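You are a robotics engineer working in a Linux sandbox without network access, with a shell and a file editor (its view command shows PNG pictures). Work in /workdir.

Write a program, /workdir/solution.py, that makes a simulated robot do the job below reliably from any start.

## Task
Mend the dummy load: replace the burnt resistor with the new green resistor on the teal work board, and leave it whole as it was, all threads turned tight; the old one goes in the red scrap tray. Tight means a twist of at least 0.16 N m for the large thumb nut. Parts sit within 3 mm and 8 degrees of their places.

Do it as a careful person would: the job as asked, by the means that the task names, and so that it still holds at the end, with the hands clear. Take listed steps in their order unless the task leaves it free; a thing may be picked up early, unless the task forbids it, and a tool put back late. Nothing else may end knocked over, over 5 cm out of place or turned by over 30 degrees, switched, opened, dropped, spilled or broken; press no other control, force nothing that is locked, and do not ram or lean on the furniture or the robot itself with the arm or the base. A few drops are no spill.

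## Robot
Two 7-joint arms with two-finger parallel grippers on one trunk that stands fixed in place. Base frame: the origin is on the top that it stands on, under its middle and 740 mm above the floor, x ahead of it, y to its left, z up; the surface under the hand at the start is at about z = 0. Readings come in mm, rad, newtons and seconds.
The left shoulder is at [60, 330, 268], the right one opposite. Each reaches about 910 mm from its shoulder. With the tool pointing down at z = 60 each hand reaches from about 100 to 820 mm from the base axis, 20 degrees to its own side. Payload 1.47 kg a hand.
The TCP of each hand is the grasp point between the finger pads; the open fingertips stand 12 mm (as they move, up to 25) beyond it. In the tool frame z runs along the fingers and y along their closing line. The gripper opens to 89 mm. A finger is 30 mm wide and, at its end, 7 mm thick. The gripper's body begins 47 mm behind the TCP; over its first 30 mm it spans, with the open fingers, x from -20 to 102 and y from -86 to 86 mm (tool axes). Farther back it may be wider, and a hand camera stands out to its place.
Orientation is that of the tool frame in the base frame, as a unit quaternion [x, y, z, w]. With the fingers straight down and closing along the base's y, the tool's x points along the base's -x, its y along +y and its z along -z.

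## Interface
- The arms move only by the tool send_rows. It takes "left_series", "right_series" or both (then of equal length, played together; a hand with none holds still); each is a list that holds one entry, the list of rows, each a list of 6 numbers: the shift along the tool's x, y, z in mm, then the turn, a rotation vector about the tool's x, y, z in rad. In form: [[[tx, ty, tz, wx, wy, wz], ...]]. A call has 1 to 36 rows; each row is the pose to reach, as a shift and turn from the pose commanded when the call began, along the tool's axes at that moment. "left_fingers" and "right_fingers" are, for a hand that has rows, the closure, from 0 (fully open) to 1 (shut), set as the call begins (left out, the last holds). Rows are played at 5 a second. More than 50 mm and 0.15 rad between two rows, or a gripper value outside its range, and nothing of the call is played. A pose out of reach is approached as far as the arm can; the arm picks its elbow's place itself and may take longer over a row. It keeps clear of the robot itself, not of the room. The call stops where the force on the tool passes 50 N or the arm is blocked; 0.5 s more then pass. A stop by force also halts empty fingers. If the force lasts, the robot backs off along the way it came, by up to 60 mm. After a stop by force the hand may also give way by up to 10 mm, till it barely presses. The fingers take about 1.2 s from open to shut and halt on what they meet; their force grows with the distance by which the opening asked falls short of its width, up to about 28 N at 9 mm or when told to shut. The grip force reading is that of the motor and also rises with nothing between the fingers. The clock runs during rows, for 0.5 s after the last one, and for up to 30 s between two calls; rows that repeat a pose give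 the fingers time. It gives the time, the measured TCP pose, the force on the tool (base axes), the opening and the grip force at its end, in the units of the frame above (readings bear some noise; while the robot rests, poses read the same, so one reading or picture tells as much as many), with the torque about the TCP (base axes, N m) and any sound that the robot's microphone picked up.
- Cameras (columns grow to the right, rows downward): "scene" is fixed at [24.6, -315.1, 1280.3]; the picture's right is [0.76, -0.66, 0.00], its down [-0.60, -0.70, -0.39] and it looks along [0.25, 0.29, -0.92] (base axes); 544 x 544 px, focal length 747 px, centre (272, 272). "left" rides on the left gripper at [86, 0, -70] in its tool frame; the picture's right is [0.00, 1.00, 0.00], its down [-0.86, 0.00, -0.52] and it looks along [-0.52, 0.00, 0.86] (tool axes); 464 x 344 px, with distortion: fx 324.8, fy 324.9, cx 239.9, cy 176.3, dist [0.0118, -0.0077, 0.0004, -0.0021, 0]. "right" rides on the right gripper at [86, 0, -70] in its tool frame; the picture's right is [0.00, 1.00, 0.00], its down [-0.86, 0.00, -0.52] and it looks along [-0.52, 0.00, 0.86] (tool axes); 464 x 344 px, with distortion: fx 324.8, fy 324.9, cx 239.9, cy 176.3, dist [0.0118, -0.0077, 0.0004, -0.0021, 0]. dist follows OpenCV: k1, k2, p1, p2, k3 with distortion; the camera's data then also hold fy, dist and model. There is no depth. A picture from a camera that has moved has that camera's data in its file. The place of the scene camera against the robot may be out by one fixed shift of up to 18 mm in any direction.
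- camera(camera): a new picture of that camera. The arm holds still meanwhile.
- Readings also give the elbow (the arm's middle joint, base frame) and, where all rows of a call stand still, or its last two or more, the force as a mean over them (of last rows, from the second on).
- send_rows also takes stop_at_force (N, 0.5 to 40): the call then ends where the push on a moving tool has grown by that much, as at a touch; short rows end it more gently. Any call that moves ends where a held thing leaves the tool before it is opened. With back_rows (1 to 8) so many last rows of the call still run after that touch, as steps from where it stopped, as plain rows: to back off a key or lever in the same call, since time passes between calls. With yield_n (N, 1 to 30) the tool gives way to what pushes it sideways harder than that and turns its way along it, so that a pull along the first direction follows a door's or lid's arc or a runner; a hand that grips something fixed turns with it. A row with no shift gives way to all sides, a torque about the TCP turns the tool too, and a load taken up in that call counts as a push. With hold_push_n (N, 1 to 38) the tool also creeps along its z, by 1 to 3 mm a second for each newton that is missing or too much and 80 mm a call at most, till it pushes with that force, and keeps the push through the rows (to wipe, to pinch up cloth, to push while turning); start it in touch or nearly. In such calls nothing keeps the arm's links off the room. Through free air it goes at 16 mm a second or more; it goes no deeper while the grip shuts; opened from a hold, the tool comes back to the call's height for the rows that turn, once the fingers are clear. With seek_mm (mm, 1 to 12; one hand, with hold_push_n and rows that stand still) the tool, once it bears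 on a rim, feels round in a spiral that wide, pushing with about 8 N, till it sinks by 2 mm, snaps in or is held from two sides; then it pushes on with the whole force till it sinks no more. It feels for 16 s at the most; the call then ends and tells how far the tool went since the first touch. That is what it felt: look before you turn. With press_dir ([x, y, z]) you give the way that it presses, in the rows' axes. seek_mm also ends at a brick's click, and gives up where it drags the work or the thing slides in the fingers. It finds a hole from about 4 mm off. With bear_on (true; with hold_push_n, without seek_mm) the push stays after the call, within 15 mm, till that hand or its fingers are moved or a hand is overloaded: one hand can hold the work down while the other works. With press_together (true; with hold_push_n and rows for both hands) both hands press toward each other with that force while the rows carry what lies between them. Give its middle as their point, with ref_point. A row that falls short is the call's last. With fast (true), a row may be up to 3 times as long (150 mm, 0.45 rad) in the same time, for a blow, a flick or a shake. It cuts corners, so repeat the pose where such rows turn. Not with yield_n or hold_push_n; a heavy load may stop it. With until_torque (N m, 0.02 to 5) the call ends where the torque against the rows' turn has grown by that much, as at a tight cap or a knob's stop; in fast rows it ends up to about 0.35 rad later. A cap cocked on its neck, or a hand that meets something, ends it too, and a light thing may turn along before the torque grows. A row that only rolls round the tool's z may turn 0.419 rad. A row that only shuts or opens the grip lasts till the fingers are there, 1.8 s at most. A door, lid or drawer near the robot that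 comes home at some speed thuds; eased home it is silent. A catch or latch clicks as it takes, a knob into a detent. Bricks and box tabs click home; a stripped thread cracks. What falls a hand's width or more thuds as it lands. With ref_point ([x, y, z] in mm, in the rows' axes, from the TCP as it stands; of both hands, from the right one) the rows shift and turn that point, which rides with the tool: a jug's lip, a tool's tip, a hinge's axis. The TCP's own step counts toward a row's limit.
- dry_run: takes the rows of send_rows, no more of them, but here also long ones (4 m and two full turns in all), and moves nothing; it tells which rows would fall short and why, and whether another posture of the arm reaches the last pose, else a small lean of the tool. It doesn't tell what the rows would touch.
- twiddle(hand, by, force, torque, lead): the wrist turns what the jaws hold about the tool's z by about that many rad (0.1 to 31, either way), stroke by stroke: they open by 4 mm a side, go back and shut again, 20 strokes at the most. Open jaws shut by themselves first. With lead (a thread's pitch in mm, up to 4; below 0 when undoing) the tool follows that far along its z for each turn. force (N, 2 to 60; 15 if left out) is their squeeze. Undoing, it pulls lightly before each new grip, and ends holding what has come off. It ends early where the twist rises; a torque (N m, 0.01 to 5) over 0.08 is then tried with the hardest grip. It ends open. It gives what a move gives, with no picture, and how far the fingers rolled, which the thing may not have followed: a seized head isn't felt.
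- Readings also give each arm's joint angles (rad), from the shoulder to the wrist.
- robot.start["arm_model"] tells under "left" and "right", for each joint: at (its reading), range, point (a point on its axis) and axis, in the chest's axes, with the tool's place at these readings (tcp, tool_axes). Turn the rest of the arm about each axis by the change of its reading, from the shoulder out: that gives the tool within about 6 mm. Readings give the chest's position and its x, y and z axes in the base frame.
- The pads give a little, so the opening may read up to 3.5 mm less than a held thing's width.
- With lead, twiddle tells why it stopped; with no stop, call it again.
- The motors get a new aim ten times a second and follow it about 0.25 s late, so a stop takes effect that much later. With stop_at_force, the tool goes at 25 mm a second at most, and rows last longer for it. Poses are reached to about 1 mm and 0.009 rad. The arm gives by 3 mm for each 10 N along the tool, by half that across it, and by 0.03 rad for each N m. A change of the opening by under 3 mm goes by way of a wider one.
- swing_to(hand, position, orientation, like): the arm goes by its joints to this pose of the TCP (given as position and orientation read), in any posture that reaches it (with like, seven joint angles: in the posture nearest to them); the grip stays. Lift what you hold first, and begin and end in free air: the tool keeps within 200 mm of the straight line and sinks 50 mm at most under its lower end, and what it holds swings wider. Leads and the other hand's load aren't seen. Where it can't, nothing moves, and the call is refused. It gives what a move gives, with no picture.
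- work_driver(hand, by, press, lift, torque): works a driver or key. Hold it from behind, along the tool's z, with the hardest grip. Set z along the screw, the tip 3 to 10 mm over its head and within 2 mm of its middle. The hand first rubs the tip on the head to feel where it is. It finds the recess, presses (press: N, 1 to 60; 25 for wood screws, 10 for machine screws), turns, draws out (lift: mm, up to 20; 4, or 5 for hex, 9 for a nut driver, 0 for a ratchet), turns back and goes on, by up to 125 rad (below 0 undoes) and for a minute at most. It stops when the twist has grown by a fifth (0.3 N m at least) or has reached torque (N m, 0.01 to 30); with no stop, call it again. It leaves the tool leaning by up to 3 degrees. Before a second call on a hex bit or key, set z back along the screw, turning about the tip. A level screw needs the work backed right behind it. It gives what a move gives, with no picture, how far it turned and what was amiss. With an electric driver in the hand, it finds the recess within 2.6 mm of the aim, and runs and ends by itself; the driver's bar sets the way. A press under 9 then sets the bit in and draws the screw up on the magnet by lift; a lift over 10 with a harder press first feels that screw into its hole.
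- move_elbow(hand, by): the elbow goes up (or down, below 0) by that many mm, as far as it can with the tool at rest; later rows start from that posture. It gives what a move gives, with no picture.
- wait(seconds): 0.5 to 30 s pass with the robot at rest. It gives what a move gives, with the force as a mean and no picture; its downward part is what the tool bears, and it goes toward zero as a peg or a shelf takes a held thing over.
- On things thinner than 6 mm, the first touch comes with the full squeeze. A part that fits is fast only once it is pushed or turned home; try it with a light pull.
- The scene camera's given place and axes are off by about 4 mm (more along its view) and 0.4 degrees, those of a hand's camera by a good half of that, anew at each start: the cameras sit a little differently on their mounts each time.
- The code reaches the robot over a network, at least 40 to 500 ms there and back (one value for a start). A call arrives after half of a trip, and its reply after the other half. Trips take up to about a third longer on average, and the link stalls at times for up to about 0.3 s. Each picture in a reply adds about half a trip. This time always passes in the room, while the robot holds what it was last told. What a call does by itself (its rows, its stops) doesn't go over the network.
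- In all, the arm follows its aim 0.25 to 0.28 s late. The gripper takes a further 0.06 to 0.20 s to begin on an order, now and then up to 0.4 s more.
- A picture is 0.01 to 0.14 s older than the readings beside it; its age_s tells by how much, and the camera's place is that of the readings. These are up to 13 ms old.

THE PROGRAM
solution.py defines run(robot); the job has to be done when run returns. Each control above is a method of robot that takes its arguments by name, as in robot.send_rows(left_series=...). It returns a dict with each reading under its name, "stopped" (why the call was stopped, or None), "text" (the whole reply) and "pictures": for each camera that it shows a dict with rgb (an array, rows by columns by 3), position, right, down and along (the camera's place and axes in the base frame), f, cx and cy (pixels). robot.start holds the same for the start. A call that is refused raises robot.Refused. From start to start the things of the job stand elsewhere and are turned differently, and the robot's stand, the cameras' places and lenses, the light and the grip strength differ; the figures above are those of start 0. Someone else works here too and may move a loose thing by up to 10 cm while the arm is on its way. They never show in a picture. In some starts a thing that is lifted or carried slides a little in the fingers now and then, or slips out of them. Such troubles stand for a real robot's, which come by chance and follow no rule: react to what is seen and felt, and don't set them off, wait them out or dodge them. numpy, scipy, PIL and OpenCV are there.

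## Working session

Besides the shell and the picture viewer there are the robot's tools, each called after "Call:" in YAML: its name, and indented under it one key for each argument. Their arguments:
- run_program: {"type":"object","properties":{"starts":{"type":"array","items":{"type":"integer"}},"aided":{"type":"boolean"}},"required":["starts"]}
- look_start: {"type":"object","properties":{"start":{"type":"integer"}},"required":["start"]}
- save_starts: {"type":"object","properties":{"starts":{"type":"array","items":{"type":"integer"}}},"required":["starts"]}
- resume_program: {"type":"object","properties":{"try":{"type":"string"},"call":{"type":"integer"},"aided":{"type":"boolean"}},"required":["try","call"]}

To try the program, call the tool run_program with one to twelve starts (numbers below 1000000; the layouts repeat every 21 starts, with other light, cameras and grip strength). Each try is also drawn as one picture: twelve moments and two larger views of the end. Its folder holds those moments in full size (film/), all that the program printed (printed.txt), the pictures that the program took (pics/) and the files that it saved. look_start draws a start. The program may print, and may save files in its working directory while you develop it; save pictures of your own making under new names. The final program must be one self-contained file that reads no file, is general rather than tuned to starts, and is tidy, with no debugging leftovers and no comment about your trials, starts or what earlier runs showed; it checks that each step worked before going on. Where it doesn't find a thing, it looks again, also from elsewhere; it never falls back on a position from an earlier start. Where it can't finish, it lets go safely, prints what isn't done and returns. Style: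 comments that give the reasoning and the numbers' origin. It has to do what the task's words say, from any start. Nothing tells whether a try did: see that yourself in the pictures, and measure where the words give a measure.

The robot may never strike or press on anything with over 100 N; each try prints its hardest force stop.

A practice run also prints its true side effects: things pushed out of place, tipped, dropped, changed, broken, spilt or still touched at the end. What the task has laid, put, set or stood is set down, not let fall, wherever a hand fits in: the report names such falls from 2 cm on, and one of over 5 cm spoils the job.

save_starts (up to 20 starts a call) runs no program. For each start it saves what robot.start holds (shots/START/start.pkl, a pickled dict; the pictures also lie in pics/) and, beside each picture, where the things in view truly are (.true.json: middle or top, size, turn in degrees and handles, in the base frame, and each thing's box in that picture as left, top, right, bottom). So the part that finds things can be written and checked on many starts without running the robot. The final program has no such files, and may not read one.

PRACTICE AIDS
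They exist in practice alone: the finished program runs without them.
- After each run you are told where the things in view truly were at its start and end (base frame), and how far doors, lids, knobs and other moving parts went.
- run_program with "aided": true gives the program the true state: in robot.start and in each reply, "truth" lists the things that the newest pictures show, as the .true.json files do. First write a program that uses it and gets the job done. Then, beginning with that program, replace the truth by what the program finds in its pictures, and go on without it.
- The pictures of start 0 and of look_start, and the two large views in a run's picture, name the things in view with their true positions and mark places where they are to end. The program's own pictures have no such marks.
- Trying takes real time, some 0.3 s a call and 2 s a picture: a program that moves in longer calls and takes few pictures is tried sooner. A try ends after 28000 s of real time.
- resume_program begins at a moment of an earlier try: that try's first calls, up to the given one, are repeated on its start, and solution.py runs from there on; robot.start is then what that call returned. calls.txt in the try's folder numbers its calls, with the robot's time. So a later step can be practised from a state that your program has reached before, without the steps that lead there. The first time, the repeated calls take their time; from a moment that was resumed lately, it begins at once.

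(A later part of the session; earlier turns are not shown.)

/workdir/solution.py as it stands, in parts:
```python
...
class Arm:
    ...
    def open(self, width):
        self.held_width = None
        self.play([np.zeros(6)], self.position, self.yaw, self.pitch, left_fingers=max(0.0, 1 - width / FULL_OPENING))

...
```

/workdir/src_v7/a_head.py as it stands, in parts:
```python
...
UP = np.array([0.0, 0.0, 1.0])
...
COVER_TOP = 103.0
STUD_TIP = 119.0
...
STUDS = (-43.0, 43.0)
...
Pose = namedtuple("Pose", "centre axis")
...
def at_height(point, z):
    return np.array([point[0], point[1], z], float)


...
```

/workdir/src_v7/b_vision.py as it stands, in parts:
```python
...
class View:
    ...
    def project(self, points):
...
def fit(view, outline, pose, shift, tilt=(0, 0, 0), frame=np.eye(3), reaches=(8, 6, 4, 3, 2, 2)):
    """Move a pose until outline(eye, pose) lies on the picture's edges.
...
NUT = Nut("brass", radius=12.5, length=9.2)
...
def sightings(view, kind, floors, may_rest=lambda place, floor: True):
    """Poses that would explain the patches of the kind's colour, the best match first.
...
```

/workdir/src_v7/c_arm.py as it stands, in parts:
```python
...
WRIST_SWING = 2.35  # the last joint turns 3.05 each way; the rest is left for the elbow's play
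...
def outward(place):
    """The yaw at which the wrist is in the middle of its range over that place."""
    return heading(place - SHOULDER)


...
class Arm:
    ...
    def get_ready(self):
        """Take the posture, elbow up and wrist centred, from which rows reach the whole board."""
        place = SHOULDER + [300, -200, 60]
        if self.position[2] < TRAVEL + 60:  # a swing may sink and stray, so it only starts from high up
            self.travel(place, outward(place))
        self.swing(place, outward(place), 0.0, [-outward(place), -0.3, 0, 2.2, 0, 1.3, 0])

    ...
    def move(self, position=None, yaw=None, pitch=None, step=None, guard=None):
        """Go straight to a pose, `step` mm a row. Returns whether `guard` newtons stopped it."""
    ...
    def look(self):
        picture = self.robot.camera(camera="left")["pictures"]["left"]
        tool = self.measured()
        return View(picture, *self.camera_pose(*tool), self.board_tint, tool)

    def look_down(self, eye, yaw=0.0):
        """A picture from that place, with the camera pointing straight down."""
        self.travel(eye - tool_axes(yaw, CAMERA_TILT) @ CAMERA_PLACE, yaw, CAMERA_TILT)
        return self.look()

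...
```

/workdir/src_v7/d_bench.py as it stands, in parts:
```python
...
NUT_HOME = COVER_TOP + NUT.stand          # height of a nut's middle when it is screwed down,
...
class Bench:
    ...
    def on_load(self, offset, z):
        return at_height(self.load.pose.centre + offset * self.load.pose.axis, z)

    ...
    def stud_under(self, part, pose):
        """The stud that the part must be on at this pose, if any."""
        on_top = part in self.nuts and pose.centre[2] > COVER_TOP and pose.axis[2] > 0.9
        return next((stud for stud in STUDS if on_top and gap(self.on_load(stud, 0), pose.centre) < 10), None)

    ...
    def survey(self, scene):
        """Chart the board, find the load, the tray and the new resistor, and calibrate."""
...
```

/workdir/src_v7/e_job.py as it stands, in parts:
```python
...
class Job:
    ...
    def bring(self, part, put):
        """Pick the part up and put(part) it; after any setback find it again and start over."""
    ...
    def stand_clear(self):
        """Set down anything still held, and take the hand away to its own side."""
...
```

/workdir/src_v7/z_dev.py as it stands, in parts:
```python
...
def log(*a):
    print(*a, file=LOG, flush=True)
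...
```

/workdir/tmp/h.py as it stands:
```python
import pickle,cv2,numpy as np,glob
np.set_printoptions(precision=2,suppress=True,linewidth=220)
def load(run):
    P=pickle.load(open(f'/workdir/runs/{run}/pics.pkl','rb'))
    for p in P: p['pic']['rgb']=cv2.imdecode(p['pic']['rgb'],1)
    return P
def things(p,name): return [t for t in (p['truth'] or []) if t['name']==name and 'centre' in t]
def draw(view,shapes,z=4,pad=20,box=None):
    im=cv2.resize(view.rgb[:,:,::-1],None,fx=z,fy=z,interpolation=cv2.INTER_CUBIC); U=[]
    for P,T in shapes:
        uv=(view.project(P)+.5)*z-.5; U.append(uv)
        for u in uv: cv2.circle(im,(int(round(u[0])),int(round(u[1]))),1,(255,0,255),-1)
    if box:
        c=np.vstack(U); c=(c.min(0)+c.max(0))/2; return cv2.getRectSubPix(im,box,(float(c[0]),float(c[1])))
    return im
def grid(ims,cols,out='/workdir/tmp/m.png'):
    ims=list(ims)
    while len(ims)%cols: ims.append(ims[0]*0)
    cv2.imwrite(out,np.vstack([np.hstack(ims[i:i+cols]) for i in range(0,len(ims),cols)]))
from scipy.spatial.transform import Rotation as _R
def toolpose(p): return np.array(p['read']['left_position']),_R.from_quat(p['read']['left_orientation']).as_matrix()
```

View /workdir/tmp/m80.png

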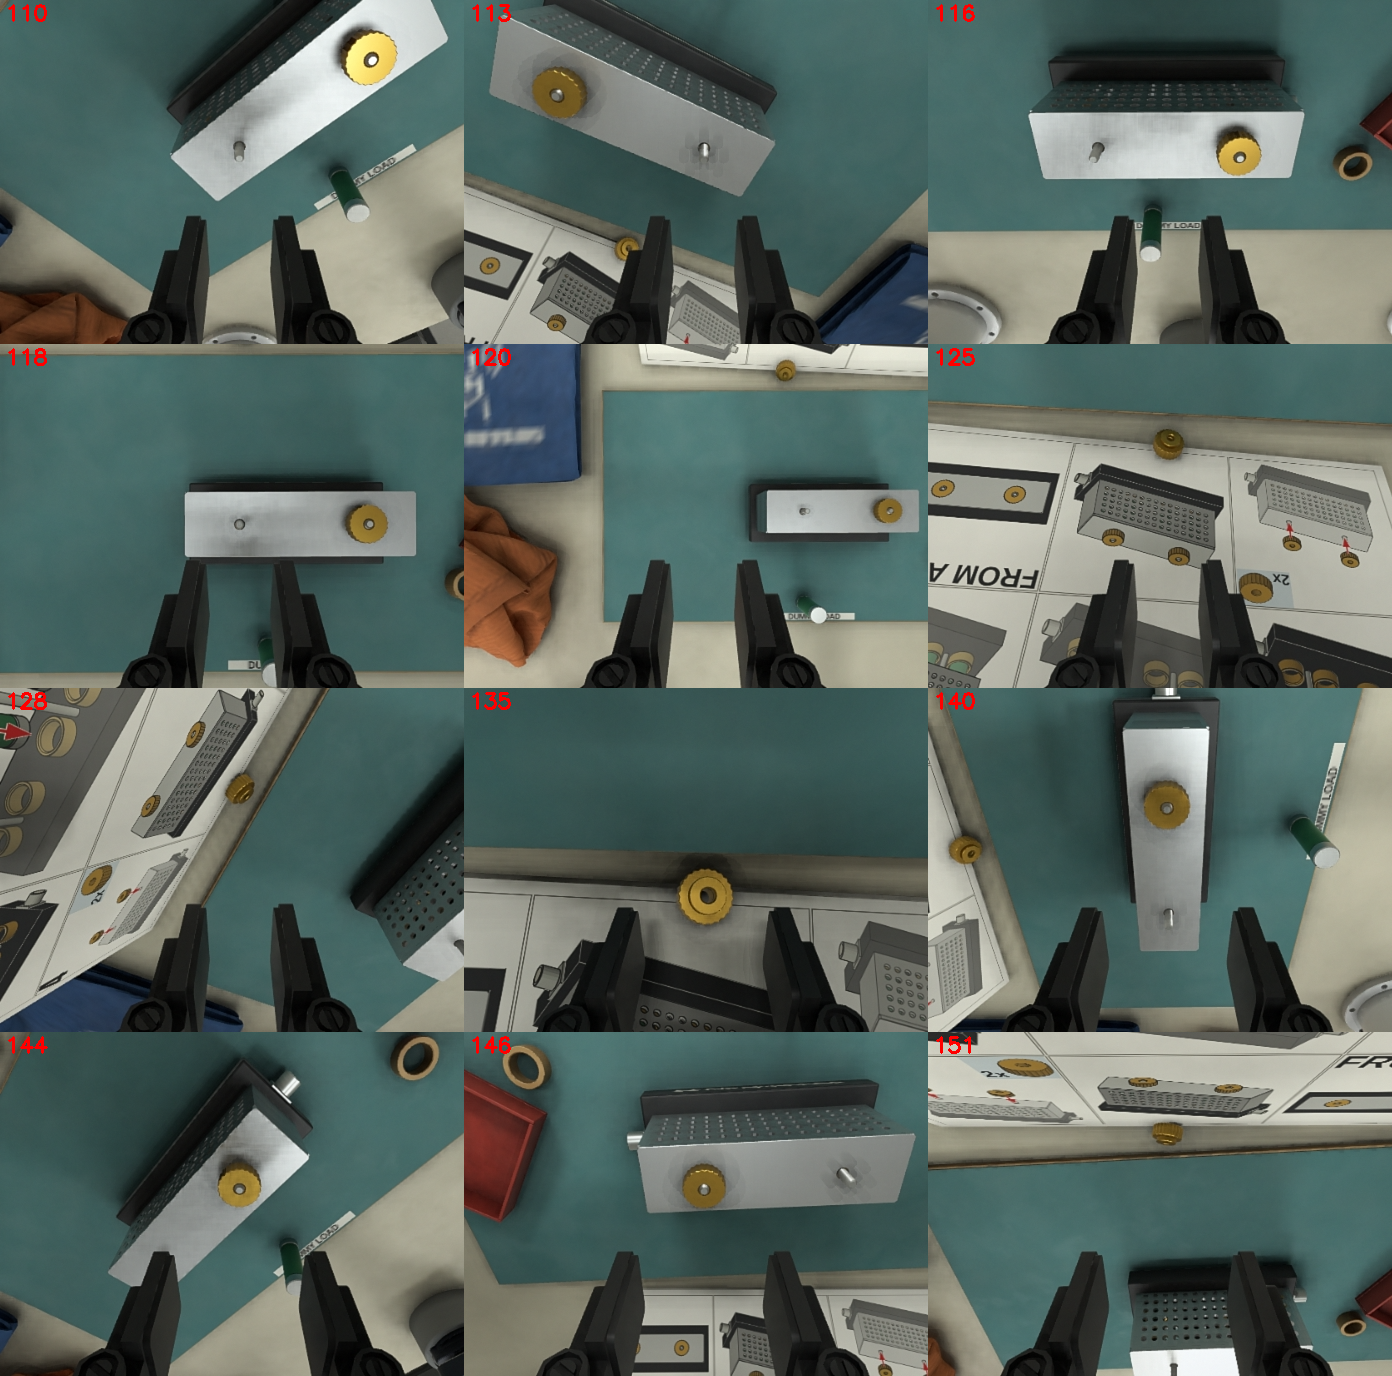

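```bash
cd /workdir && cp solution.py tmp/solution_v7.py; cat src/x_drop.py; python3 - <<'EOF'
import json,glob
for s in (17,0,2,5,10):
    for j in glob.glob(f'/workdir/shots/{s}/**/*scene*.true.json',recursive=True):
        d=json.load(open(j)); d=d if isinstance(d,list) else d.get('things',d)
        for t in d:
            if 'leaflet' in t['name'] or 'board' in t['name']: print(s,t)
EOF
cat runs/034_start80/printed.txt | head -3; grep -c . runs/034_start80/calls.txt; cat runs/034_start80/pics/135_left.json
```

```text
def practice(robot):
    rng = np.random.default_rng(int(np.asarray(robot.start['pictures']['scene']['rgb']).sum()) % 100000)
    job = Job(robot); arm, bench = job.arm, job.bench
    steps = dict(enumerate(s for _, s in job.steps()))
    def true_of(part):
        name = [v for k, v in NAMES.items() if k in part.name][0]
        return [(t['centre'], t.get('tilt')) for t in SPY.truth if t['name'] == name and 'centre' in t and not any(gap(t['centre'], c) < 5 for c in bench.twins(part))]
    def drop(part):
        load = bench.load.pose.centre
        res = part in (bench.new, bench.burnt)
        mode = rng.choice(['side', 'side', 'lane', 'lane'] if res else ['edge', 'edge', 'pitch'])
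        pitch = 0.0
        if res:
            seat = bench.seat(bench.socket).centre
            place = seat + [rng.normal(0, .7), rng.normal(0, .7), 0] if 'socket' in mode else seat + [rng.choice([-1, 1]) * rng.uniform(2, 47), 0, 0] if 'side' in mode else load + [rng.choice([-80, 80]), rng.uniform(-120, 120), 0]
            yaw = -np.pi / 2
        elif mode == 'edge':
            place = load + [rng.choice([-1, 1]) * rng.uniform(18, 45), rng.uniform(-80, 80), 0]; yaw = outward(place)
        else:
            place = load + [rng.choice([-90, 90]), rng.uniform(-120, 120), 0]; pitch = rng.uniform(0.3, 1.0); yaw = outward(place)
        job.carry(part, place, yaw, pitch)
        if 'lane' in mode:
            arm.held_width = None; goal = arm.position + [0, 90, 0]
            arm.play(arm.rows_through(np.linspace(arm.aim(), np.r_[goal, arm.yaw, 0], 4)[1:]), goal, arm.yaw, 0.0, left_fingers=0.3)
        else: arm.open(42)
        job.grip = None
        robot.wait(seconds=3); arm.rise(); arm.look_down(at_height(load, 520))
        log('DROP', part.name, mode, place, '->', true_of(part))
    _bring = job.bring
    plan = {'burnt resistor:put_in_tray': 1}
    def bring(part, put):
        for k in list(plan):
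            if k.startswith(part.name) and plan[k] and (('screw' in k) == (bench.socket is not None and part in bench.nuts)):
                plan[k] -= 1; t0 = SPY.last['time_s']
                _bring(part, drop); _bring(part, put)
                log('RESULT ok', part.name, 't %.0f' % (SPY.last['time_s'] - t0)); return
        _bring(part, put)
    job.bring = bring
    global print
    print = lambda *a, **k: __builtins__['print'](*a, **k) if k or 'Trying again' not in str(a) else log('SETBACK', *a)
    try:
        for s in list(steps.values())[:5]: s()
        print('all done')
    except (Trouble, Setback) as e:
        log('RESULT FAILED', e); print('FAILED', e)
    job.stand_clear()
17 {'name': 'teal work board', 'centre': [374.0, 36.0, 12.0], 'size': [580.0, 320.0, 23.0], 'yaw': -90.0, 'tilt': 0, 'foot_top_z': [0.0, 23.0], 'box': [73, 163, 397, 353]}
17 {'name': 'dummy load leaflet', 'centre': [656.0, 57.0, 133.0], 'size': [420.0, 193.0, 265.0], 'yaw': -93.0, 'tilt': 0, 'foot_top_z': [0.0, 265.0], 'box': [127, 0, 375, 170]}
0 {'name': 'teal work board', 'centre': [374.0, 86.0, 12.0], 'size': [580.0, 320.0, 23.0], 'yaw': -90.0, 'tilt': 0, 'foot_top_z': [0.0, 23.0], 'box': [110, 135, 441, 450]}
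0 {'name': 'dummy load leaflet', 'centre': [661.0, 74.0, 133.0], 'size': [420.0, 193.0, 265.0], 'yaw': -87.0, 'tilt': 0, 'foot_top_z': [0.0, 265.0], 'box': [278, 14, 536, 257]}
2 {'name': 'dummy load leaflet', 'centre': [652.0, 113.0, 133.0], 'size': [420.0, 193.0, 265.0], 'yaw': -90.0, 'tilt': 0, 'foot_top_z': [0.0, 265.0], 'box': [58, 0, 329, 184]}
2 {'name': 'teal work board', 'centre': [374.0, 136.0, 12.0], 'size': [580.0, 320.0, 23.0], 'yaw': -90.0, 'tilt': 0, 'foot_top_z': [0.0, 23.0], 'box': [82, 118, 426, 376]}
5 {'name': 'teal work board', 'centre': [374.0, 36.0, 12.0], 'size': [580.0, 320.0, 23.0], 'yaw': -90.0, 'tilt': 0, 'foot_top_z': [0.0, 23.0], 'box': [21, 300, 414, 544]}
5 {'name': 'dummy load leaflet', 'centre': [654.0, 77.0, 133.0], 'size': [420.0, 193.0, 265.0], 'yaw': -88.0, 'tilt': 0, 'foot_top_z': [0.0, 265.0], 'box': [0, 166, 193, 483]}
10 {'name': 'dummy load leaflet', 'centre': [608.0, 31.0, 133.0], 'size': [420.0, 193.0, 265.0], 'yaw': -92.0, 'tilt': 0, 'foot_top_z': [0.0, 265.0], 'box': [102, 0, 364, 152]}
10 {'name': 'teal work board', 'centre': [324.0, 36.0, 12.0], 'size': [580.0, 320.0, 23.0], 'yaw': -90.0, 'tilt': 0, 'foot_top_z': [0.0, 23.0], 'box': [86, 153, 417, 343]}
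The first nut: it slipped out of the fingers. Trying again.
The first nut: the fingers could not get round it. Trying again.
The first nut: stopped in row 1 (left hand): the arm was blocked (hand on something outside); the commanded pose is now the measured one. Trying again.
614
{"position": [439.7, 69.7, 106.9], "right": [-0.0377, 0.9993, -0.0009], "down": [0.6946, 0.0268, 0.7189], "along": [0.7184, 0.0264, -0.6951], "f": 324.8, "cx": 239.9, "cy": 176.3, "fy": 324.9, "dist": [0.0118, -0.0077, 0.0004, -0.0021, 0], "model": "radial", "age_s": 0.021}
```

```bash
cd /workdir && cat > src/x_lost.py <<'EOF'


def practice(robot):
    """Drill from a moment at which the first nut has already been lost."""
    job = Job(robot); arm, bench = job.arm, job.bench
    def calibrate(views):
        self = bench
        views = views + [self.arm.look_down(self.on_load(0, STUD_TIP + 200))]
        for yaw in np.linspace(1, -1, 4) * WRIST_SWING:
            self.arm.move(self.on_load(0, 175), outward(self.load.pose.centre) + yaw, 0.0)
            views.append(self.arm.look())
        marks = []
        for view in views:
            for guess in sightings(view, NUT, [COVER_TOP]):
                if self.stud_under(self.nuts[0], guess) == STUDS[1]:
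                    pose, support = fit(view, NUT.outline, guess, (3, 3, 0))
                    if support > 0.6: marks.append((view, 0, view.project(pose.centre)))
        spot = self.arm.calibrate(marks, np.array([self.on_load(STUDS[1], NUT_HOME)]))[0]
        axis = self.load.pose.axis
        self.load.pose = self.cover.pose = Pose(at_height(spot - STUDS[1] * axis, COVER_TOP), axis)
        for nut, stud in zip(self.nuts, STUDS): nut.pose = Pose(self.on_load(stud, NUT_HOME), UP)
        log('mount', arm.mount, self.load.pose)
    bench.calibrate = calibrate
    arm.open(89); arm.get_ready()
    bench.survey(robot.r.camera(camera='scene')['pictures']['scene'])
    global TRIES
    TRIES = 4
    try:
        job.bring(bench.nuts[0], job.lay_down); print('laid down')
    except Trouble as e: print('FAILED', e)
    job.stand_clear()
EOF
./build.sh z_dev.py x_lost.py
```

```text
1787 ../solution.py
```

Call:
resume_program:
  try: "034_start80"
  call: 85
  aided: true

```text
start 80: the program ran to its end; ended at 535 s after 185 calls; force stops 0; side effects: none; picture: runs/035_start80/film.png
truly, at the start (base frame, mm): green resistor middle [243.0, 52.0, 41.0], turned 65.0 degrees; vented cover middle [364.0, 36.0, 68.0], turned -90.0 degrees; large thumb nut middle [364.0, 79.0, 110.0], turned -90.0 degrees; large thumb nut middle [364.0, -7.0, 110.0], turned -90.0 degrees; red scrap tray top [363.0, -203.0, 13.0], turned 146.0 degrees; dummy load base middle [364.0, 28.0, 64.0], turned -90.0 degrees; red scrap tray middle [363.0, -203.0, 22.0], turned -34.0 degrees; teal work board middle [374.0, 36.0, 12.0], turned -90.0 degrees; dummy load leaflet middle [656.0, 57.0, 133.0], turned -93.0 degrees; green t-shirt middle [329.0, -418.0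, 42.0], its own corners (two of the hem, then the upper outer ends) [[293.0, -297.0, 2.0], [195.0, -451.0, 11.0], [265.0, -476.0, 11.0], [343.0, -364.0, 1.0]], the middle of its top edge [277.0, -523.0, 8.0], 12% lying open; orange t-shirt middle [278.0, 498.0, 51.0], its own corners (two of the hem, then the upper outer ends) [[279.0, 584.0, 1.0], [250.0, 546.0, 2.0], [187.0, 420.0, 1.0], [207.0, 564.0, 1.0]], the middle of its top edge [241.0, 444.0, 77.0], 11% lying open
truly, at the end (base frame, mm): green resistor middle [243.0, 52.0, 41.0], turned 65.0 degrees; vented cover middle [364.0, 36.0, 68.0], turned -90.0 degrees; large thumb nut middle [313.0, 203.0, 21.0], turned 134.0 degrees; large thumb nut middle [364.0, -7.0, 110.0], turned -90.0 degrees; red scrap tray top [363.0, -203.0, 13.0], turned 146.0 degrees; orange t-shirt middle [278.0, 498.0, 51.0], its own corners (two of the hem, then the upper outer ends) [[279.0, 584.0, 1.0], [250.0, 546.0, 2.0], [187.0, 420.0, 1.0], [207.0, 564.0, 1.0]], the middle of its top edge [241.0, 444.0, 77.0], 11% lying open; folded blue t-shirt middle [582.0, 487.0, 29.0], turned -89.0 degrees; folded blue t-shirt middle [588.0, 494.0, 10.0], turned -91.0 degrees
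The first nut: the fingers could not get round it. Trying again.
The first nut: it has to be stood up first. Trying again.
The first nut: it has to be stood up first. Trying again.
The first nut: it slipped out of the fingers. Trying again.
FAILED the first nut did not get there in 4 tries
wall 269 sim 535 pics 43
```

```bash
cd /workdir; cp tmp/solution_v7.py solution.py; sed -n '22,$p' runs/035_start80/log.txt | cut -c1-270 | head -120
```

```text
mount [ 3.5  0.1 -2.2 -0.  -0.   0. ] Pose(centre=array([363.6,  36.2, 103. ]), axis=array([ 0., -1., -0.]))
  cand scrap tray [] 
  cand scrap tray [('1.21/0.80', [364.8, -204.4, 35.0], [-0.83, 0.56, 0.0])] err [ 1.8 -1.4  0. ] tilt 0
  cand scrap tray [('1.24/1.00', [362.3, -202.5, 35.0], [-0.83, 0.56, 0.0])] err [-0.7  0.5  0. ] tilt 0
  cand new resistor [('1.23/0.75', [242.9, 52.3, 41.0], [0.0, 0.0, 1.0]), ('0.60/0.36', [239.1, 61.3, 41.4], [-0.09, 0.49, 0.87]), ('0.46/0.39', [249.7, 59.6, 41.4], [-0.35, -0.36, 0.87])] err [-0.1  0.3  0. ] tilt 0
  cand new resistor [('1.20/0.79', [243.4, 52.3, 41.0], [0.0, 0.0, 1.0]), ('0.60/0.31', [259.3, 51.8, 41.4], [0.5, 0.0, 0.87]), ('0.53/0.32', [249.8, 42.6, 41.4], [0.16, -0.47, 0.87])] err [0.4 0.3 0. ] tilt 0
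  cand new resistor [] 
#19 t201.9 send_rows {} p [361.9  38.5 215.6] yaw -178 q3 0.5 q7 -2.4 F [-0.2 -0.5 -0.5] Tz 0.04 w 88.7 
#20 t206.7 send_rows {} p [360.2 129.6 328.3] yaw -33 q3 0.7 q7 -0.3 F [ 0.9 -0.4 -0.4] Tz 0.0 w 88.7 
#21 t208.7 swing_to {'hand': 'left'} p [360.2 130.4 328. ] yaw -34 q3 0.0 q7 -0.0 F [-0.5  0.   0.7] Tz 0.01 w 88.7 
#23 t210.9 send_rows {} p [363.   79.1 214.7] yaw -40 q3 0.1 q7 -0.0 F [0.4 0.5 0.4] Tz -0.04 w 88.7 
PIC 8 practice>find>confirm
  cand first nut [] 
#26 t216.0 send_rows {} p [362.9  79.1 214.4] yaw -154 q3 -0.1 q7 -2.0 F [-0.1  0.3  0. ] Tz 0.0 w 88.7 
PIC 9 practice>find>confirm
  cand first nut [('1.76/0.59', [566.1, 76.1, 4.6], [0.0, -0.0, -1.0]), ('1.02/0.77', [560.6, 75.2, 9.4], [0.0, 0.0, 1.0])] err [11.1  1.1 -8.1] tilt 123
#29 t219.7 send_rows {} p [566.6  76.7 214.5] yaw -112 q3 -0.3 q7 -1.6 F [-0.1 -0.1  0.9] Tz -0.02 w 88.7 
PIC 10 practice>find>confirm
  cand first nut [('1.53/0.52', [558.2, 77.2, 4.6], [0.0, -0.0, -1.0])] err [ 3.2  2.2 -8.1] tilt 123
#31 t224.2 send_rows {} p [363.3  35.8 214.8] yaw 0 q3 -0.1 q7 0.8 F [-0.5 -0.2  0.9] Tz 0.01 w 88.7 
PIC 11 practice>find>find>confirm
  cand dummy load [('1.15/1.00', [363.8, 35.9, 103.0], [0.0, 1.0, 0.0]), ('1.15/1.00', [363.8, 35.9, 103.0], [-0.0, -1.0, 0.0])] err [-0.2  7.9 39. ] tilt 0
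#33 t226.8 send_rows {} p [520.   76.9 225.9] yaw 0 q3 -0.2 q7 1.0 F [-0.8 -0.6 -0.5] Tz 0.0 w 88.7 
PIC 12 practice>find>look_down
  cand first nut [] 
#35 t230.3 send_rows {} p [315.2 185.4 345.8] yaw 0 q3 -0.1 q7 0.9 F [-0.1 -0.8  0.1] Tz 0.01 w 88.7 
PIC 13 practice>find>look_down
  cand first nut [('0.93/0.84', [558.0, 73.3, 9.4], [0.0, 0.0, 1.0]), ('1.48/0.46', [560.3, 71.9, 4.6], [0.0, 0.0, -1.0])] err [ 3.  -1.7 -3.3] tilt 123
#38 t236.6 send_rows {} p [557.8  73.3 214.5] yaw -165 q3 -1.7 q7 -1.9 F [ 0.8  0.4 -0.2] Tz 0.0 w 88.7 
PIC 14 practice>find>confirm
  cand first nut [('1.58/0.44', [559.8, 75.8, 4.6], [0.0, -0.0, -1.0]), ('1.00/0.61', [558.7, 74.6, 9.4], [0.0, 0.0, 1.0]), ('1.00/0.61', [558.8, 74.6, 9.4], [0.0, 0.0, 1.0])] err [ 4.8  0.8 -8.1] tilt 123
#41 t242.1 send_rows {} p [557.7  73.1 214.6] yaw -51 q3 -2.1 q7 -0.1 F [-0.7  0.1 -0.1] Tz -0.03 w 88.7 
PIC 15 practice>find>confirm
  cand first nut [('0.69/0.51', [558.9, 73.6, 14.1], [0.03, -0.12, 0.99]), ('0.81/0.40', [557.8, 74.8, 9.4], [0.0, 0.0, 1.0])] err [ 3.9 -1.4  1.4] tilt 123
#44 t244.9 send_rows {'left_fingers': np.float64(0.47)} p [557.8  73.3 214.7] yaw -51 q3 -2.1 q7 -0.1 F [-0.3 -0.4 -0.1] Tz -0.05 w 46.4 
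#45 t249.0 send_rows {} p [549.6  70.7 214.7] yaw -164 q3 -1.7 q7 -1.9 F [-0.1  0.2 -0.4] Tz 0.01 w 46.4 
#46 t256.4 send_rows {'stop_at_force': 6} p [549.2  70.6  56.5] yaw -164 q3 -1.9 q7 -1.8 F [ 0.6 -0.7  0.1] Tz 0.03 w 46.4 
PIC 16 practice>pick_up>reach_for>stays
  cand first nut [('0.93/0.59', [557.7, 74.6, 12.3], [-0.69, 0.24, 0.68]), ('0.93/0.57', [556.5, 74.2, 14.1], [0.02, -0.13, 0.99]), ('0.87/0.59', [558.6, 74.0, 12.3], [-0.72, -0.14, 0.68])] err [ 2.7 -0.4 -0.4] tilt 123
#49 t259.8 send_rows {} p [548.9  70.7 214.9] yaw -164 q3 -1.7 q7 -1.9 F [ 0.5 -0.1 -0.2] Tz -0.02 w 46.4 
#50 t261.0 send_rows {} p [557.8  74.5 214.6] yaw -169 q3 -1.7 q7 -2.0 F [-0.9 -0.1  0.4] Tz -0.04 w 46.4 
PIC 17 practice>pick_up>reach_for>find>confirm
  cand first nut [('0.89/0.74', [557.8, 74.8, 12.3], [-0.45, -0.57, 0.68]), ('1.00/0.64', [559.0, 74.6, 9.4], [0.0, 0.0, 1.0]), ('0.88/0.70', [558.0, 74.8, 12.3], [-0.72, 0.14, 0.68])] err [ 2.8 -0.2 -0.4] tilt 123
#53 t264.2 send_rows {'left_fingers': np.float64(0.46)} p [557.7  74.5 214.5] yaw -169 q3 -1.7 q7 -2.0 F [-0.4  0.9 -0.7] Tz -0.05 w 48.6 
#54 t265.7 send_rows {} p [543.3  73.5 214.8] yaw -173 q3 -1.6 q7 -1.9 F [-0.4 -0.2 -1.1] Tz 0.01 w 48.6 
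#55 t272.9 send_rows {'stop_at_force': 6} p [543.1  73.5  61.7] yaw -173 q3 -1.9 q7 -1.7 F [-0.7  0.3  0.4] Tz 0.0 w 48.6 
PIC 18 practice>pick_up>reach_for>stays
  cand first nut [('0.90/0.67', [557.4, 75.6, 12.3], [-0.73, -0.08, 0.68]), ('0.90/0.56', [558.1, 75.8, 12.3], [-0.51, 0.52, 0.68]), ('0.88/0.50', [558.1, 74.9, 12.3], [-0.27, -0.68, 0.68])] err [ 2.4  0.6 -0.4] tilt 123
#58 t276.3 send_rows {} p [543.5  72.3 214.6] yaw -173 q3 -1.6 q7 -1.9 F [-0.7 -0.1  0.7] Tz 0.05 w 48.6 
#59 t277.9 send_rows {} p [557.5  75.5 214.7] yaw -174 q3 -1.7 q7 -2.0 F [ 0.2  0.2 -0.4] Tz 0.0 w 48.6 
PIC 19 practice>pick_up>reach_for>find>confirm
  cand first nut [('1.58/0.45', [559.1, 75.0, 4.6], [-0.0, 0.0, -1.0]), ('0.87/0.71', [556.9, 74.7, 12.3], [-0.73, -0.03, 0.68]), ('1.02/0.59', [557.7, 74.9, 9.4], [0.0, 0.0, 1.0])] err [ 4.1 -0.  -8.1] tilt 123
#62 t283.4 send_rows {} p [557.5  75.8 215. ] yaw -59 q3 -2.0 q7 -0.2 F [ 0.4 -0.5 -0.3] Tz 0.03 w 48.6 
PIC 20 practice>pick_up>reach_for>find>confirm
  cand first nut [('0.77/0.54', [556.0, 75.5, 12.3], [-0.72, -0.12, 0.68])] err [ 1.   0.5 -0.4] tilt 123
#65 t286.3 send_rows {'left_fingers': np.float64(0.47)} p [557.5  75.8 214.9] yaw -59 q3 -2.0 q7 -0.2 F [-0.4  0.7 -0.4] Tz -0.03 w 47.3 
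#66 t290.4 send_rows {} p [541.5  73.2 214.8] yaw -171 q3 -1.6 q7 -1.8 F [-0.1 -0.6 -0.2] Tz 0.0 w 47.3 
#67 t297.5 send_rows {'stop_at_force': 6} p [542.2  73.2  62.2] yaw -171 q3 -2.0 q7 -1.6 F [-0.1 -0.2  0.6] Tz -0.05 w 47.3 
PIC 21 practice>pick_up>reach_for>stays
  cand first nut [('0.87/0.64', [557.3, 76.3, 12.3], [-0.72, -0.11, 0.68]), ('0.86/0.59', [557.1, 76.3, 12.3], [-0.72, -0.1, 0.68]), ('0.89/0.54', [558.0, 74.9, 12.3], [-0.24, -0.69, 0.68])] err [ 2.3  1.3 -0.4] tilt 123
#69 t300.7 send_rows {'stop_at_force': 6} p [543.3  73.6  35.2] yaw -171 q3 -2.0 q7 -1.6 F [0.  0.6 0.9] Tz 0.05 w 47.3 ["stopped in row 3 (left hand): the force on the tool changed by as much as was asked; the commanded pose now lies on the row's line, as far along as 
#71 t303.1 send_rows {} p [543.8  73.3 215.2] yaw -171 q3 -1.6 q7 -1.8 F [-0.5  0.2  0.4] Tz 0.02 w 47.3 
#72 t306.6 send_rows {} p [364.7  15.  215.8] yaw -90 q3 -1.3 q7 -0.5 F [0.5 0.6 0.2] Tz 0.02 w 47.3 
PIC 22 practice>pick_up>reach_for>take_stock>find>confirm
  cand cover [('1.08/0.80', [363.9, 36.5, 103.0], [0.0, -1.0, 0.0]), ('1.08/0.80', [363.9, 36.5, 103.0], [-0.0, 1.0, 0.0]), ('0.72/0.45', [558.9, 130.0, 70.0], [0.26, 0.96, 0.0])] err [-0.1  0.5  0. ] tilt 0
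#75 t309.8 send_rows {} p [364.1  -7.6 215.4] yaw -48 q3 -1.3 q7 0.1 F [-0.8  0.1 -0.4] Tz -0.01 w 47.3 
PIC 23 practice>pick_up>reach_for>take_stock>find>confirm
  cand second nut [('1.24/0.99', [363.6, -6.6, 112.4], [0.0, 0.0, 1.0]), ('1.24/0.97', [363.6, -6.6, 112.4], [0.0, 0.0, 1.0]), ('1.84/0.42', [361.8, -4.8, 107.6], [0.0, 0.0, -1.0])] err [-0.4  0.4  0. ] tilt 0
#77 t315.1 send_rows {} p [365.   -7.9 215.1] yaw 177 q3 -1.4 q7 -1.8 F [-0.4  1.  -0.1] Tz 0.01 w 47.3 
PIC 24 practice>pick_up>reach_for>take_stock>find>confirm>follow_stud
  cand second nut [('1.23/0.99', [363.7, -6.8, 112.9], [0.0, 0.0, 1.0]), ('1.24/0.97', [363.6, -6.6, 112.4], [0.0, 0.0, 1.0]), ('1.84/0.42', [361.8, -4.8, 107.6], [0.0, 0.0, -1.0])] err [-0.3  0.2  0.5] tilt 0
  cand second nut [('1.20/0.94', [363.7, -7.1, 112.4], [0.0, 0.0, 1.0]), ('1.20/0.94', [363.4, -7.1, 112.9], [0.0, 0.0, 1.0]), ('1.09/0.57', [362.3, -7.2, 115.3], [-0.29, -0.67, 0.68])] err [-0.3 -0.1  0. ] tilt 0
  follow [363.6  -6.9 112.7] err [-0.4  0.1  0.3] tilt 0 [363.6  36.1 103. ] [0.001, -1.0, 0.0]
#80 t319.3 send_rows {} p [558.3  75.9 214.3] yaw -171 q3 -1.8 q7 -2.0 F [ 0.3 -1.  -0.2] Tz 0.02 w 47.3 
PIC 25 practice>pick_up>reach_for>find>confirm
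  cand first nut [('1.61/0.52', [560.0, 75.3, 4.6], [0.0, -0.0, -1.0]), ('1.02/0.73', [559.7, 74.5, 9.4], [0.0, 0.0, 1.0]), ('0.89/0.74', [558.8, 74.6, 12.3], [-0.72, 0.11, 0.68])] err [ 3.   0.3 -7.9] tilt 130
  !! reach_for Setback('the fingers could not get round it')
  !! reach_for Setback('the fingers could not get round it')
  !! pick_up Setback('the fingers could not get round it')
#82 t325.1 send_rows {} p [360.4 129.3 327.9] yaw -34 q3 -0.7 q7 0.3 F [-0.2 -0.2  0. ] Tz -0.01 w 47.3 
#83 t327.1 swing_to {'hand': 'left'} p [359.5 130.1 327.4] yaw -34 q3 0.0 q7 -0.0 F [ 0.3  0.  -0.5] Tz 0.01 w 46.8 
#85 t330.1 send_rows {} p [559.9  75.7 214.6] yaw -6 q3 -0.0 q7 0.4 F [ 0.1 -0.1  0. ] Tz 0.02 w 47.2 
PIC 26 practice>find>confirm
  cand first nut [('0.85/0.80', [556.3, 74.2, 12.3], [-0.71, 0.16, 0.68]), ('0.91/0.60', [558.1, 74.1, 12.5], [0.98, -0.2, -0.0]), ('0.76/0.49', [558.3, 74.4, 12.3], [-0.43, 0.59, 0.68])] err [-0.7 -0.8 -0.2] tilt 130
#88 t333.1 send_rows {'left_fingers': np.float64(0.46)} p [559.9  75.7 214.5] yaw -6 q3 -0.0 q7 0.4 F [-0.2  0.4 -0.5] Tz 0.03 w 48.1 
#89 t336.4 send_rows {} p [550.9  74.4 214.5] yaw -92 q3 0.2 q7 -1.0 F [ 1.1 -0.5  0.4] Tz -0.01 w 48.1 
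#90 t339.6 send_rows {} p [542.3  73.6 215.2] yaw -178 q3 0.3 q7 -2.4 F [ 0.5 -0.6 -0.1] Tz -0.04 w 48.1 
#91 t346.8 send_rows {'stop_at_force': 6} p [542.1  74.4  61.4] yaw -178 q3 0.2 q7 -2.2 F [-0.1 -0.7 -0.4] Tz -0.01 w 48.1 
PIC 27 practice>pick_up>reach_for>stays
  cand first nut [('0.89/0.86', [558.9, 75.0, 12.3], [-0.72, -0.1, 0.68]), ('0.89/0.83', [558.8, 74.7, 12.3], [-0.73, 0.02, 0.68]), ('0.88/0.83', [558.9, 74.7, 12.3], [-0.73, 0.03, 0.68])] err [ 1.9  0.  -0.2] tilt 130
#93 t350.0 send_rows {'stop_at_force': 6} p [544.6  74.2  30.8] yaw -178 q3 0.1 q7 -2.1 F [ 0.2 -0.2  1.2] Tz -0.06 w 48.1 
PIC 28 practice>pick_up>reach_for>stays
  cand first nut [('0.91/0.67', [559.3, 74.3, 12.3], [-0.72, 0.11, 0.68]), ('0.91/0.66', [559.1, 74.5, 12.3], [-0.73, 0.04, 0.68]), ('0.88/0.57', [561.3, 75.1, 12.3], [-0.52, 0.51, 0.68])] err [ 2.3 -0.7 -0.2] tilt 130
  grasp first nut [559.3  74.3  12.3] [-0.72, 0.11, 0.68] off [-14.3  -0.6  17.8] yaw -178 pitch -15 w 26 False err [ 2.3 -0.7 -0.2] tilt 130
== t350 reach_for first nut
#95 t352.5 send_rows {'left_fingers': 1.0} p [544.4  76.   29.7] yaw -178 q3 0.1 q7 -2.1 F [1.5 0.  0.6] Tz -0.08 w 24.4 
#96 t354.5 send_rows {'stop_at_force': 15} p [544.3  74.2  54.4] yaw -178 q3 0.2 q7 -2.2 F [ 0.9  0.5 -0.1] Tz -0.01 w 24.4 
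  !! pick_up Setback('it has to be stood up first')
  spot first nut [274.9 -66.2  18.4] [0.0, 0.0, 1.0] yaw 0 pitch 31
#98 t359.6 send_rows {} p [545.5  74.4 183.2] yaw -178 q3 0.3 q7 -2.4 F [-0.2  0.5 -0.8] Tz 0.01 w 24.4 
#99 t363.1 send_rows {} p [544.5  74.4 182.5] yaw -89 q3 0.2 q7 -0.9 F [-0.5  0.  -0.7] Tz -0.01 w 24.4 
#100 t366.5 send_rows {} p [544.6  74.4 181.7] yaw 0 q3 -0.0 q7 0.5 F [ 0.3 -0.5 -0.8] Tz 0.04 w 24.4 
#101 t370.0 send_rows {} p [274.3 -66.2 182.8] yaw 0 q3 0.3 q7 1.1 F [ 0.6  0.1 -1. ] Tz -0.01 w 24.4 
#102 t371.9 send_rows {} p [274.4 -66.1 181.5] yaw 0 q3 0.4 q7 1.7 F [-0.4 -0.8 -0.5] Tz 0.03 w 24.4 
#103 t378.2 send_rows {'stop_at_force': 4} p [272.7 -67.8  51.2] yaw 0 q3 0.3 q7 2.2 F [-0.5 -0.6 -0.8] Tz -0.02 w 24.4 
#104 t380.3 send_rows {'stop_at_force': 3} p [272.6 -68.3  38.3] yaw 0 q3 0.3 q7 2.2 F [-0.2  0.9  0. ] Tz -0.01 w 24.4 ["stopped in row 6 (left hand): the force on the tool changed by as much as was asked; the commanded pose now lies on the row's line, as far along as 
#105 t381.8 send_rows {'left_fingers': 0.57} p [272.6 -68.2  38.2] yaw 0 q3 0.3 q7 2.2 F [ 0.  -0.8  0.6] Tz 0.01 w 38.3 
#107 t384.2 send_rows {} p [272.3 -67.4 215.9] yaw 0 q3 0.4 q7 1.7 F [0.3 0.3 0.3] Tz 0.01 w 38.3 
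#108 t388.9 send_rows {} p [274.7 -66.6 215. ] yaw -135 q3 -0.1 q7 -1.3 F [ 0.6 -0.5  0.1] Tz -0.05 w 38.3 
PIC 29 practice>empty_hand>lay_down>find>confirm
  cand first nut [('1.94/0.85', [276.0, -68.2, 13.6], [0.0, -0.0, -1.0]), ('1.34/0.83', [275.0, -69.1, 18.4], [0.0, 0.0, 1.0]), ('1.34/0.81', [275.0, -69.1, 18.4], [0.0, 0.0, 1.0])] err [ 0.  -0.2  0. ] tilt 180
== t389 lay_down first nut
#110 t394.3 send_rows {} p [363.9  36.3 215.4] yaw -0 q3 -0.2 q7 0.8 F [-0.6  0.7 -0.6] Tz -0.04 w 38.3 
PIC 30 practice>find>confirm
  cand dummy load [('1.14/1.00', [364.0, 36.1, 103.0], [-0.0, -1.0, 0.0]), ('1.14/1.00', [364.0, 36.1, 103.0], [0.0, 1.0, 0.0])] err [-0.   8.1 39. ] tilt 0
#112 t397.1 send_rows {} p [360.6 130.8 328.6] yaw -34 q3 -0.4 q7 0.1 F [0.  0.1 0.4] Tz 0.0 w 38.3 
#113 t398.7 swing_to {'hand': 'left'} p [360.2 130.3 327.3] yaw -33 q3 0.0 q7 -0.0 F [-0.1 -0.2  0.3] Tz 0.02 w 38.3 
#115 t401.8 send_rows {} p [274.9 -68.7 214.5] yaw -15 q3 0.4 q7 0.8 F [ 0.2 -0.5 -0.2] Tz 0.02 w 38.3 
PIC 31 practice>find>confirm
  cand first nut [('1.90/0.82', [275.9, -68.9, 13.6], [0.0, -0.0, -1.0]), ('1.90/0.82', [275.9, -68.9, 13.6], [0.0, 0.0, -1.0]), ('1.39/0.70', [277.1, -69.2, 18.4], [0.0, 0.0, 1.0])] err [-0.1 -0.9  0. ] tilt 180
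```

```bash
cd /workdir && cat tmp/h3.py; python3 - <<'EOF'
import glob,re,numpy as np
q=[]
for f in glob.glob('/workdir/runs/0[23][2-9]_*/log.txt'):
    L=open(f).read().split('\n'); last=None
    for l in L:
        m=re.search(r' q3 ([-\d.]+)',l)
        if m: last=float(m.group(1))
        if l.startswith('  grasp'): 
            q.append(last)
            if abs(last)>0.9: print(f.split('/')[3],last,l[:130])
q=np.abs(q); print(len(q),np.percentile(q,[50,90,99]))
EOF
sed -n '142,$p' runs/035_start80/log.txt | grep -v "^#" | cut -c1-250
```

```text
import sys; sys.path.insert(0,'/workdir/tmp')
from h import *
exec(''.join(open('/workdir/src/'+f).read() for f in 'a_head.py b_vision.py c_arm.py d_bench.py e_job.py'.split()))
def mkview(p,mount,bt):
    t,R=toolpose(p); v=View(p['pic'],t+R@(CAMERA_PLACE+mount[:3]),R@turn(mount[3:])@CAMERA_AXES,bt); v.tool=t,R; v.rgb=p["pic"]["rgb"]; return v
027_start100 1.6   grasp burnt resistor [184.6 -19.4  45.4] [-0.48, -0.13, 0.87] off [-17.2  -2.4  30.3] yaw 1 pitch 30 w 27 True err [ 4.6 -0.4 12
027_start63 -1.4   grasp cover [424.1 278.5  79.2] [0.21, -0.96, 0.18] off [0. 0. 1.] yaw -78 pitch 0 w 46 False err [-7.9 -8.5 12.2] tilt 90
027_start63 -1.4   grasp cover [425.3 281.5  91.9] [0.19, -0.98, 0.02] off [0. 0. 1.] yaw -79 pitch 0 w 46 False err [-6.7 -5.5 24.9] tilt 90
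027_start63 -2.2   grasp cover [423.8 279.3  77.3] [0.21, -0.96, 0.17] off [0. 0. 1.] yaw -78 pitch 0 w 46 False err [-8.2 -7.7 10.3] tilt 90
027_start63 -1.3   grasp cover [426.6 276.5  90.7] [0.22, -0.94, 0.25] off [0. 0. 1.] yaw -77 pitch 0 w 46 False err [ -5.4 -10.5  23.7] tilt 90
035_start80 -1.7   grasp first nut [313.3 201.6  21.5] [-0.65, -0.76, 0.0] off [ 5.9  6.8 18.7] yaw -131 pitch 30 w 25 True err [-0.7 -2.4  0.5] ti
453 [0.1   0.38  1.348]
PIC 32 practice>pick_up>reach_for>stays
  cand first nut [('1.83/0.97', [275.9, -68.3, 13.6], [0.0, -0.0, -1.0]), ('1.34/0.86', [275.9, -68.3, 18.4], [0.0, 0.0, 1.0]), ('1.18/0.39', [276.5, -68.4, 21.3], [0.3, -0.67, 0.68])] err [-0.1 -0.3  0. ] tilt 180
PIC 33 practice>pick_up>reach_for>stays
  cand first nut [('1.77/0.91', [276.3, -68.1, 13.6], [0.0, -0.0, -1.0]), ('1.32/0.64', [276.4, -67.9, 18.4], [0.0, 0.0, 1.0]), ('1.15/0.36', [277.2, -68.4, 21.3], [0.28, -0.68, 0.68])] err [ 0.3 -0.1  0. ] tilt 180
  grasp first nut [276.3 -68.1  13.6] [0.0, -0.0, -1.0] off [-5.5  1.5 25.7] yaw -15 pitch 45 w 25 True err [ 0.3 -0.1  0. ] tilt 180
== t417 reach_for first nut
  !! pick_up Setback('it has to be stood up first')
  spot first nut [310.9 197.8  21.5] [-0.71, -0.7, 0.0] yaw 45 pitch -30
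PIC 34 practice>empty_hand>lay_down>find>confirm
  cand first nut [('1.16/0.74', [312.8, 201.6, 21.5], [-0.65, -0.76, 0.0]), ('1.06/0.69', [313.0, 201.8, 21.5], [0.66, 0.75, 0.0]), ('1.49/0.43', [310.7, 201.5, 13.6], [0.0, 0.0, -1.0])] err [-1.2 -2.4  0.5] tilt 90
== t453 lay_down first nut
PIC 35 practice>find>confirm
  cand dummy load [('1.14/1.00', [363.6, 35.9, 103.0], [0.0, 1.0, 0.0]), ('1.14/1.00', [363.6, 35.9, 103.0], [-0.0, -1.0, 0.0])] err [-0.4  7.9 39. ] tilt 0
PIC 36 practice>find>confirm
  cand first nut [('1.16/0.69', [313.3, 201.6, 21.5], [-0.67, -0.74, 0.0]), ('1.16/0.69', [313.3, 201.6, 21.5], [-0.67, -0.74, 0.0]), ('1.10/0.65', [313.4, 201.9, 21.5], [0.67, 0.75, 0.0])] err [-0.7 -2.4  0.5] tilt 90
PIC 37 practice>pick_up>reach_for>stays
  cand first nut [('1.23/0.76', [313.1, 202.6, 21.5], [0.64, 0.76, 0.0]), ('1.22/0.66', [312.6, 202.1, 21.5], [-0.67, -0.74, 0.0]), ('1.22/0.65', [312.6, 202.1, 21.5], [-0.67, -0.74, 0.0])] err [-0.9 -1.4  0.5] tilt 90
PIC 38 practice>pick_up>reach_for>find>confirm
  cand first nut [('1.51/0.53', [312.0, 200.9, 13.6], [0.0, 0.0, -1.0]), ('1.16/0.69', [312.5, 201.9, 21.5], [-0.68, -0.74, 0.0]), ('1.12/0.63', [312.8, 202.1, 21.5], [0.66, 0.75, 0.0])] err [-2.  -3.1 -7.4] tilt 90
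PIC 39 practice>pick_up>reach_for>stays
  cand first nut [('1.22/0.88', [313.2, 202.4, 21.5], [-0.67, -0.74, 0.0]), ('1.17/0.39', [312.4, 207.1, 13.6], [-0.0, -0.0, -1.0]), ('0.97/0.46', [315.9, 206.4, 21.5], [0.66, 0.75, -0.0])] err [-0.8 -1.6  0.5] tilt 90
PIC 40 practice>pick_up>reach_for>find>confirm
  cand first nut [('1.07/0.89', [312.6, 202.1, 21.5], [-0.66, -0.75, 0.0]), ('1.07/0.88', [312.6, 202.1, 21.5], [-0.66, -0.76, 0.0]), ('0.89/0.52', [312.6, 202.3, 21.5], [0.66, 0.75, 0.0])] err [-1.4 -1.9  0.5] tilt 90
PIC 41 practice>pick_up>reach_for>stays
  cand first nut [('1.10/0.91', [313.3, 201.7, 21.5], [-0.67, -0.75, 0.0]), ('1.10/0.90', [313.3, 201.7, 21.5], [-0.67, -0.75, 0.0]), ('1.03/0.39', [315.6, 204.1, 21.5], [0.62, 0.79, 0.0])] err [-0.7 -2.3  0.5] tilt 90
PIC 42 practice>pick_up>reach_for>stays
  cand first nut [('1.03/0.77', [313.3, 201.6, 21.5], [-0.65, -0.76, 0.0]), ('1.03/0.76', [313.3, 201.6, 21.5], [-0.65, -0.76, 0.0]), ('0.96/0.34', [315.9, 204.5, 21.5], [0.65, 0.76, -0.0])] err [-0.7 -2.4  0.5] tilt 90
  grasp first nut [313.3 201.6  21.5] [-0.65, -0.76, 0.0] off [ 5.9  6.8 18.7] yaw -131 pitch 30 w 25 True err [-0.7 -2.4  0.5] tilt 90
== t518 reach_for first nut
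  !! pick_up Setback('it slipped out of the fingers')
```

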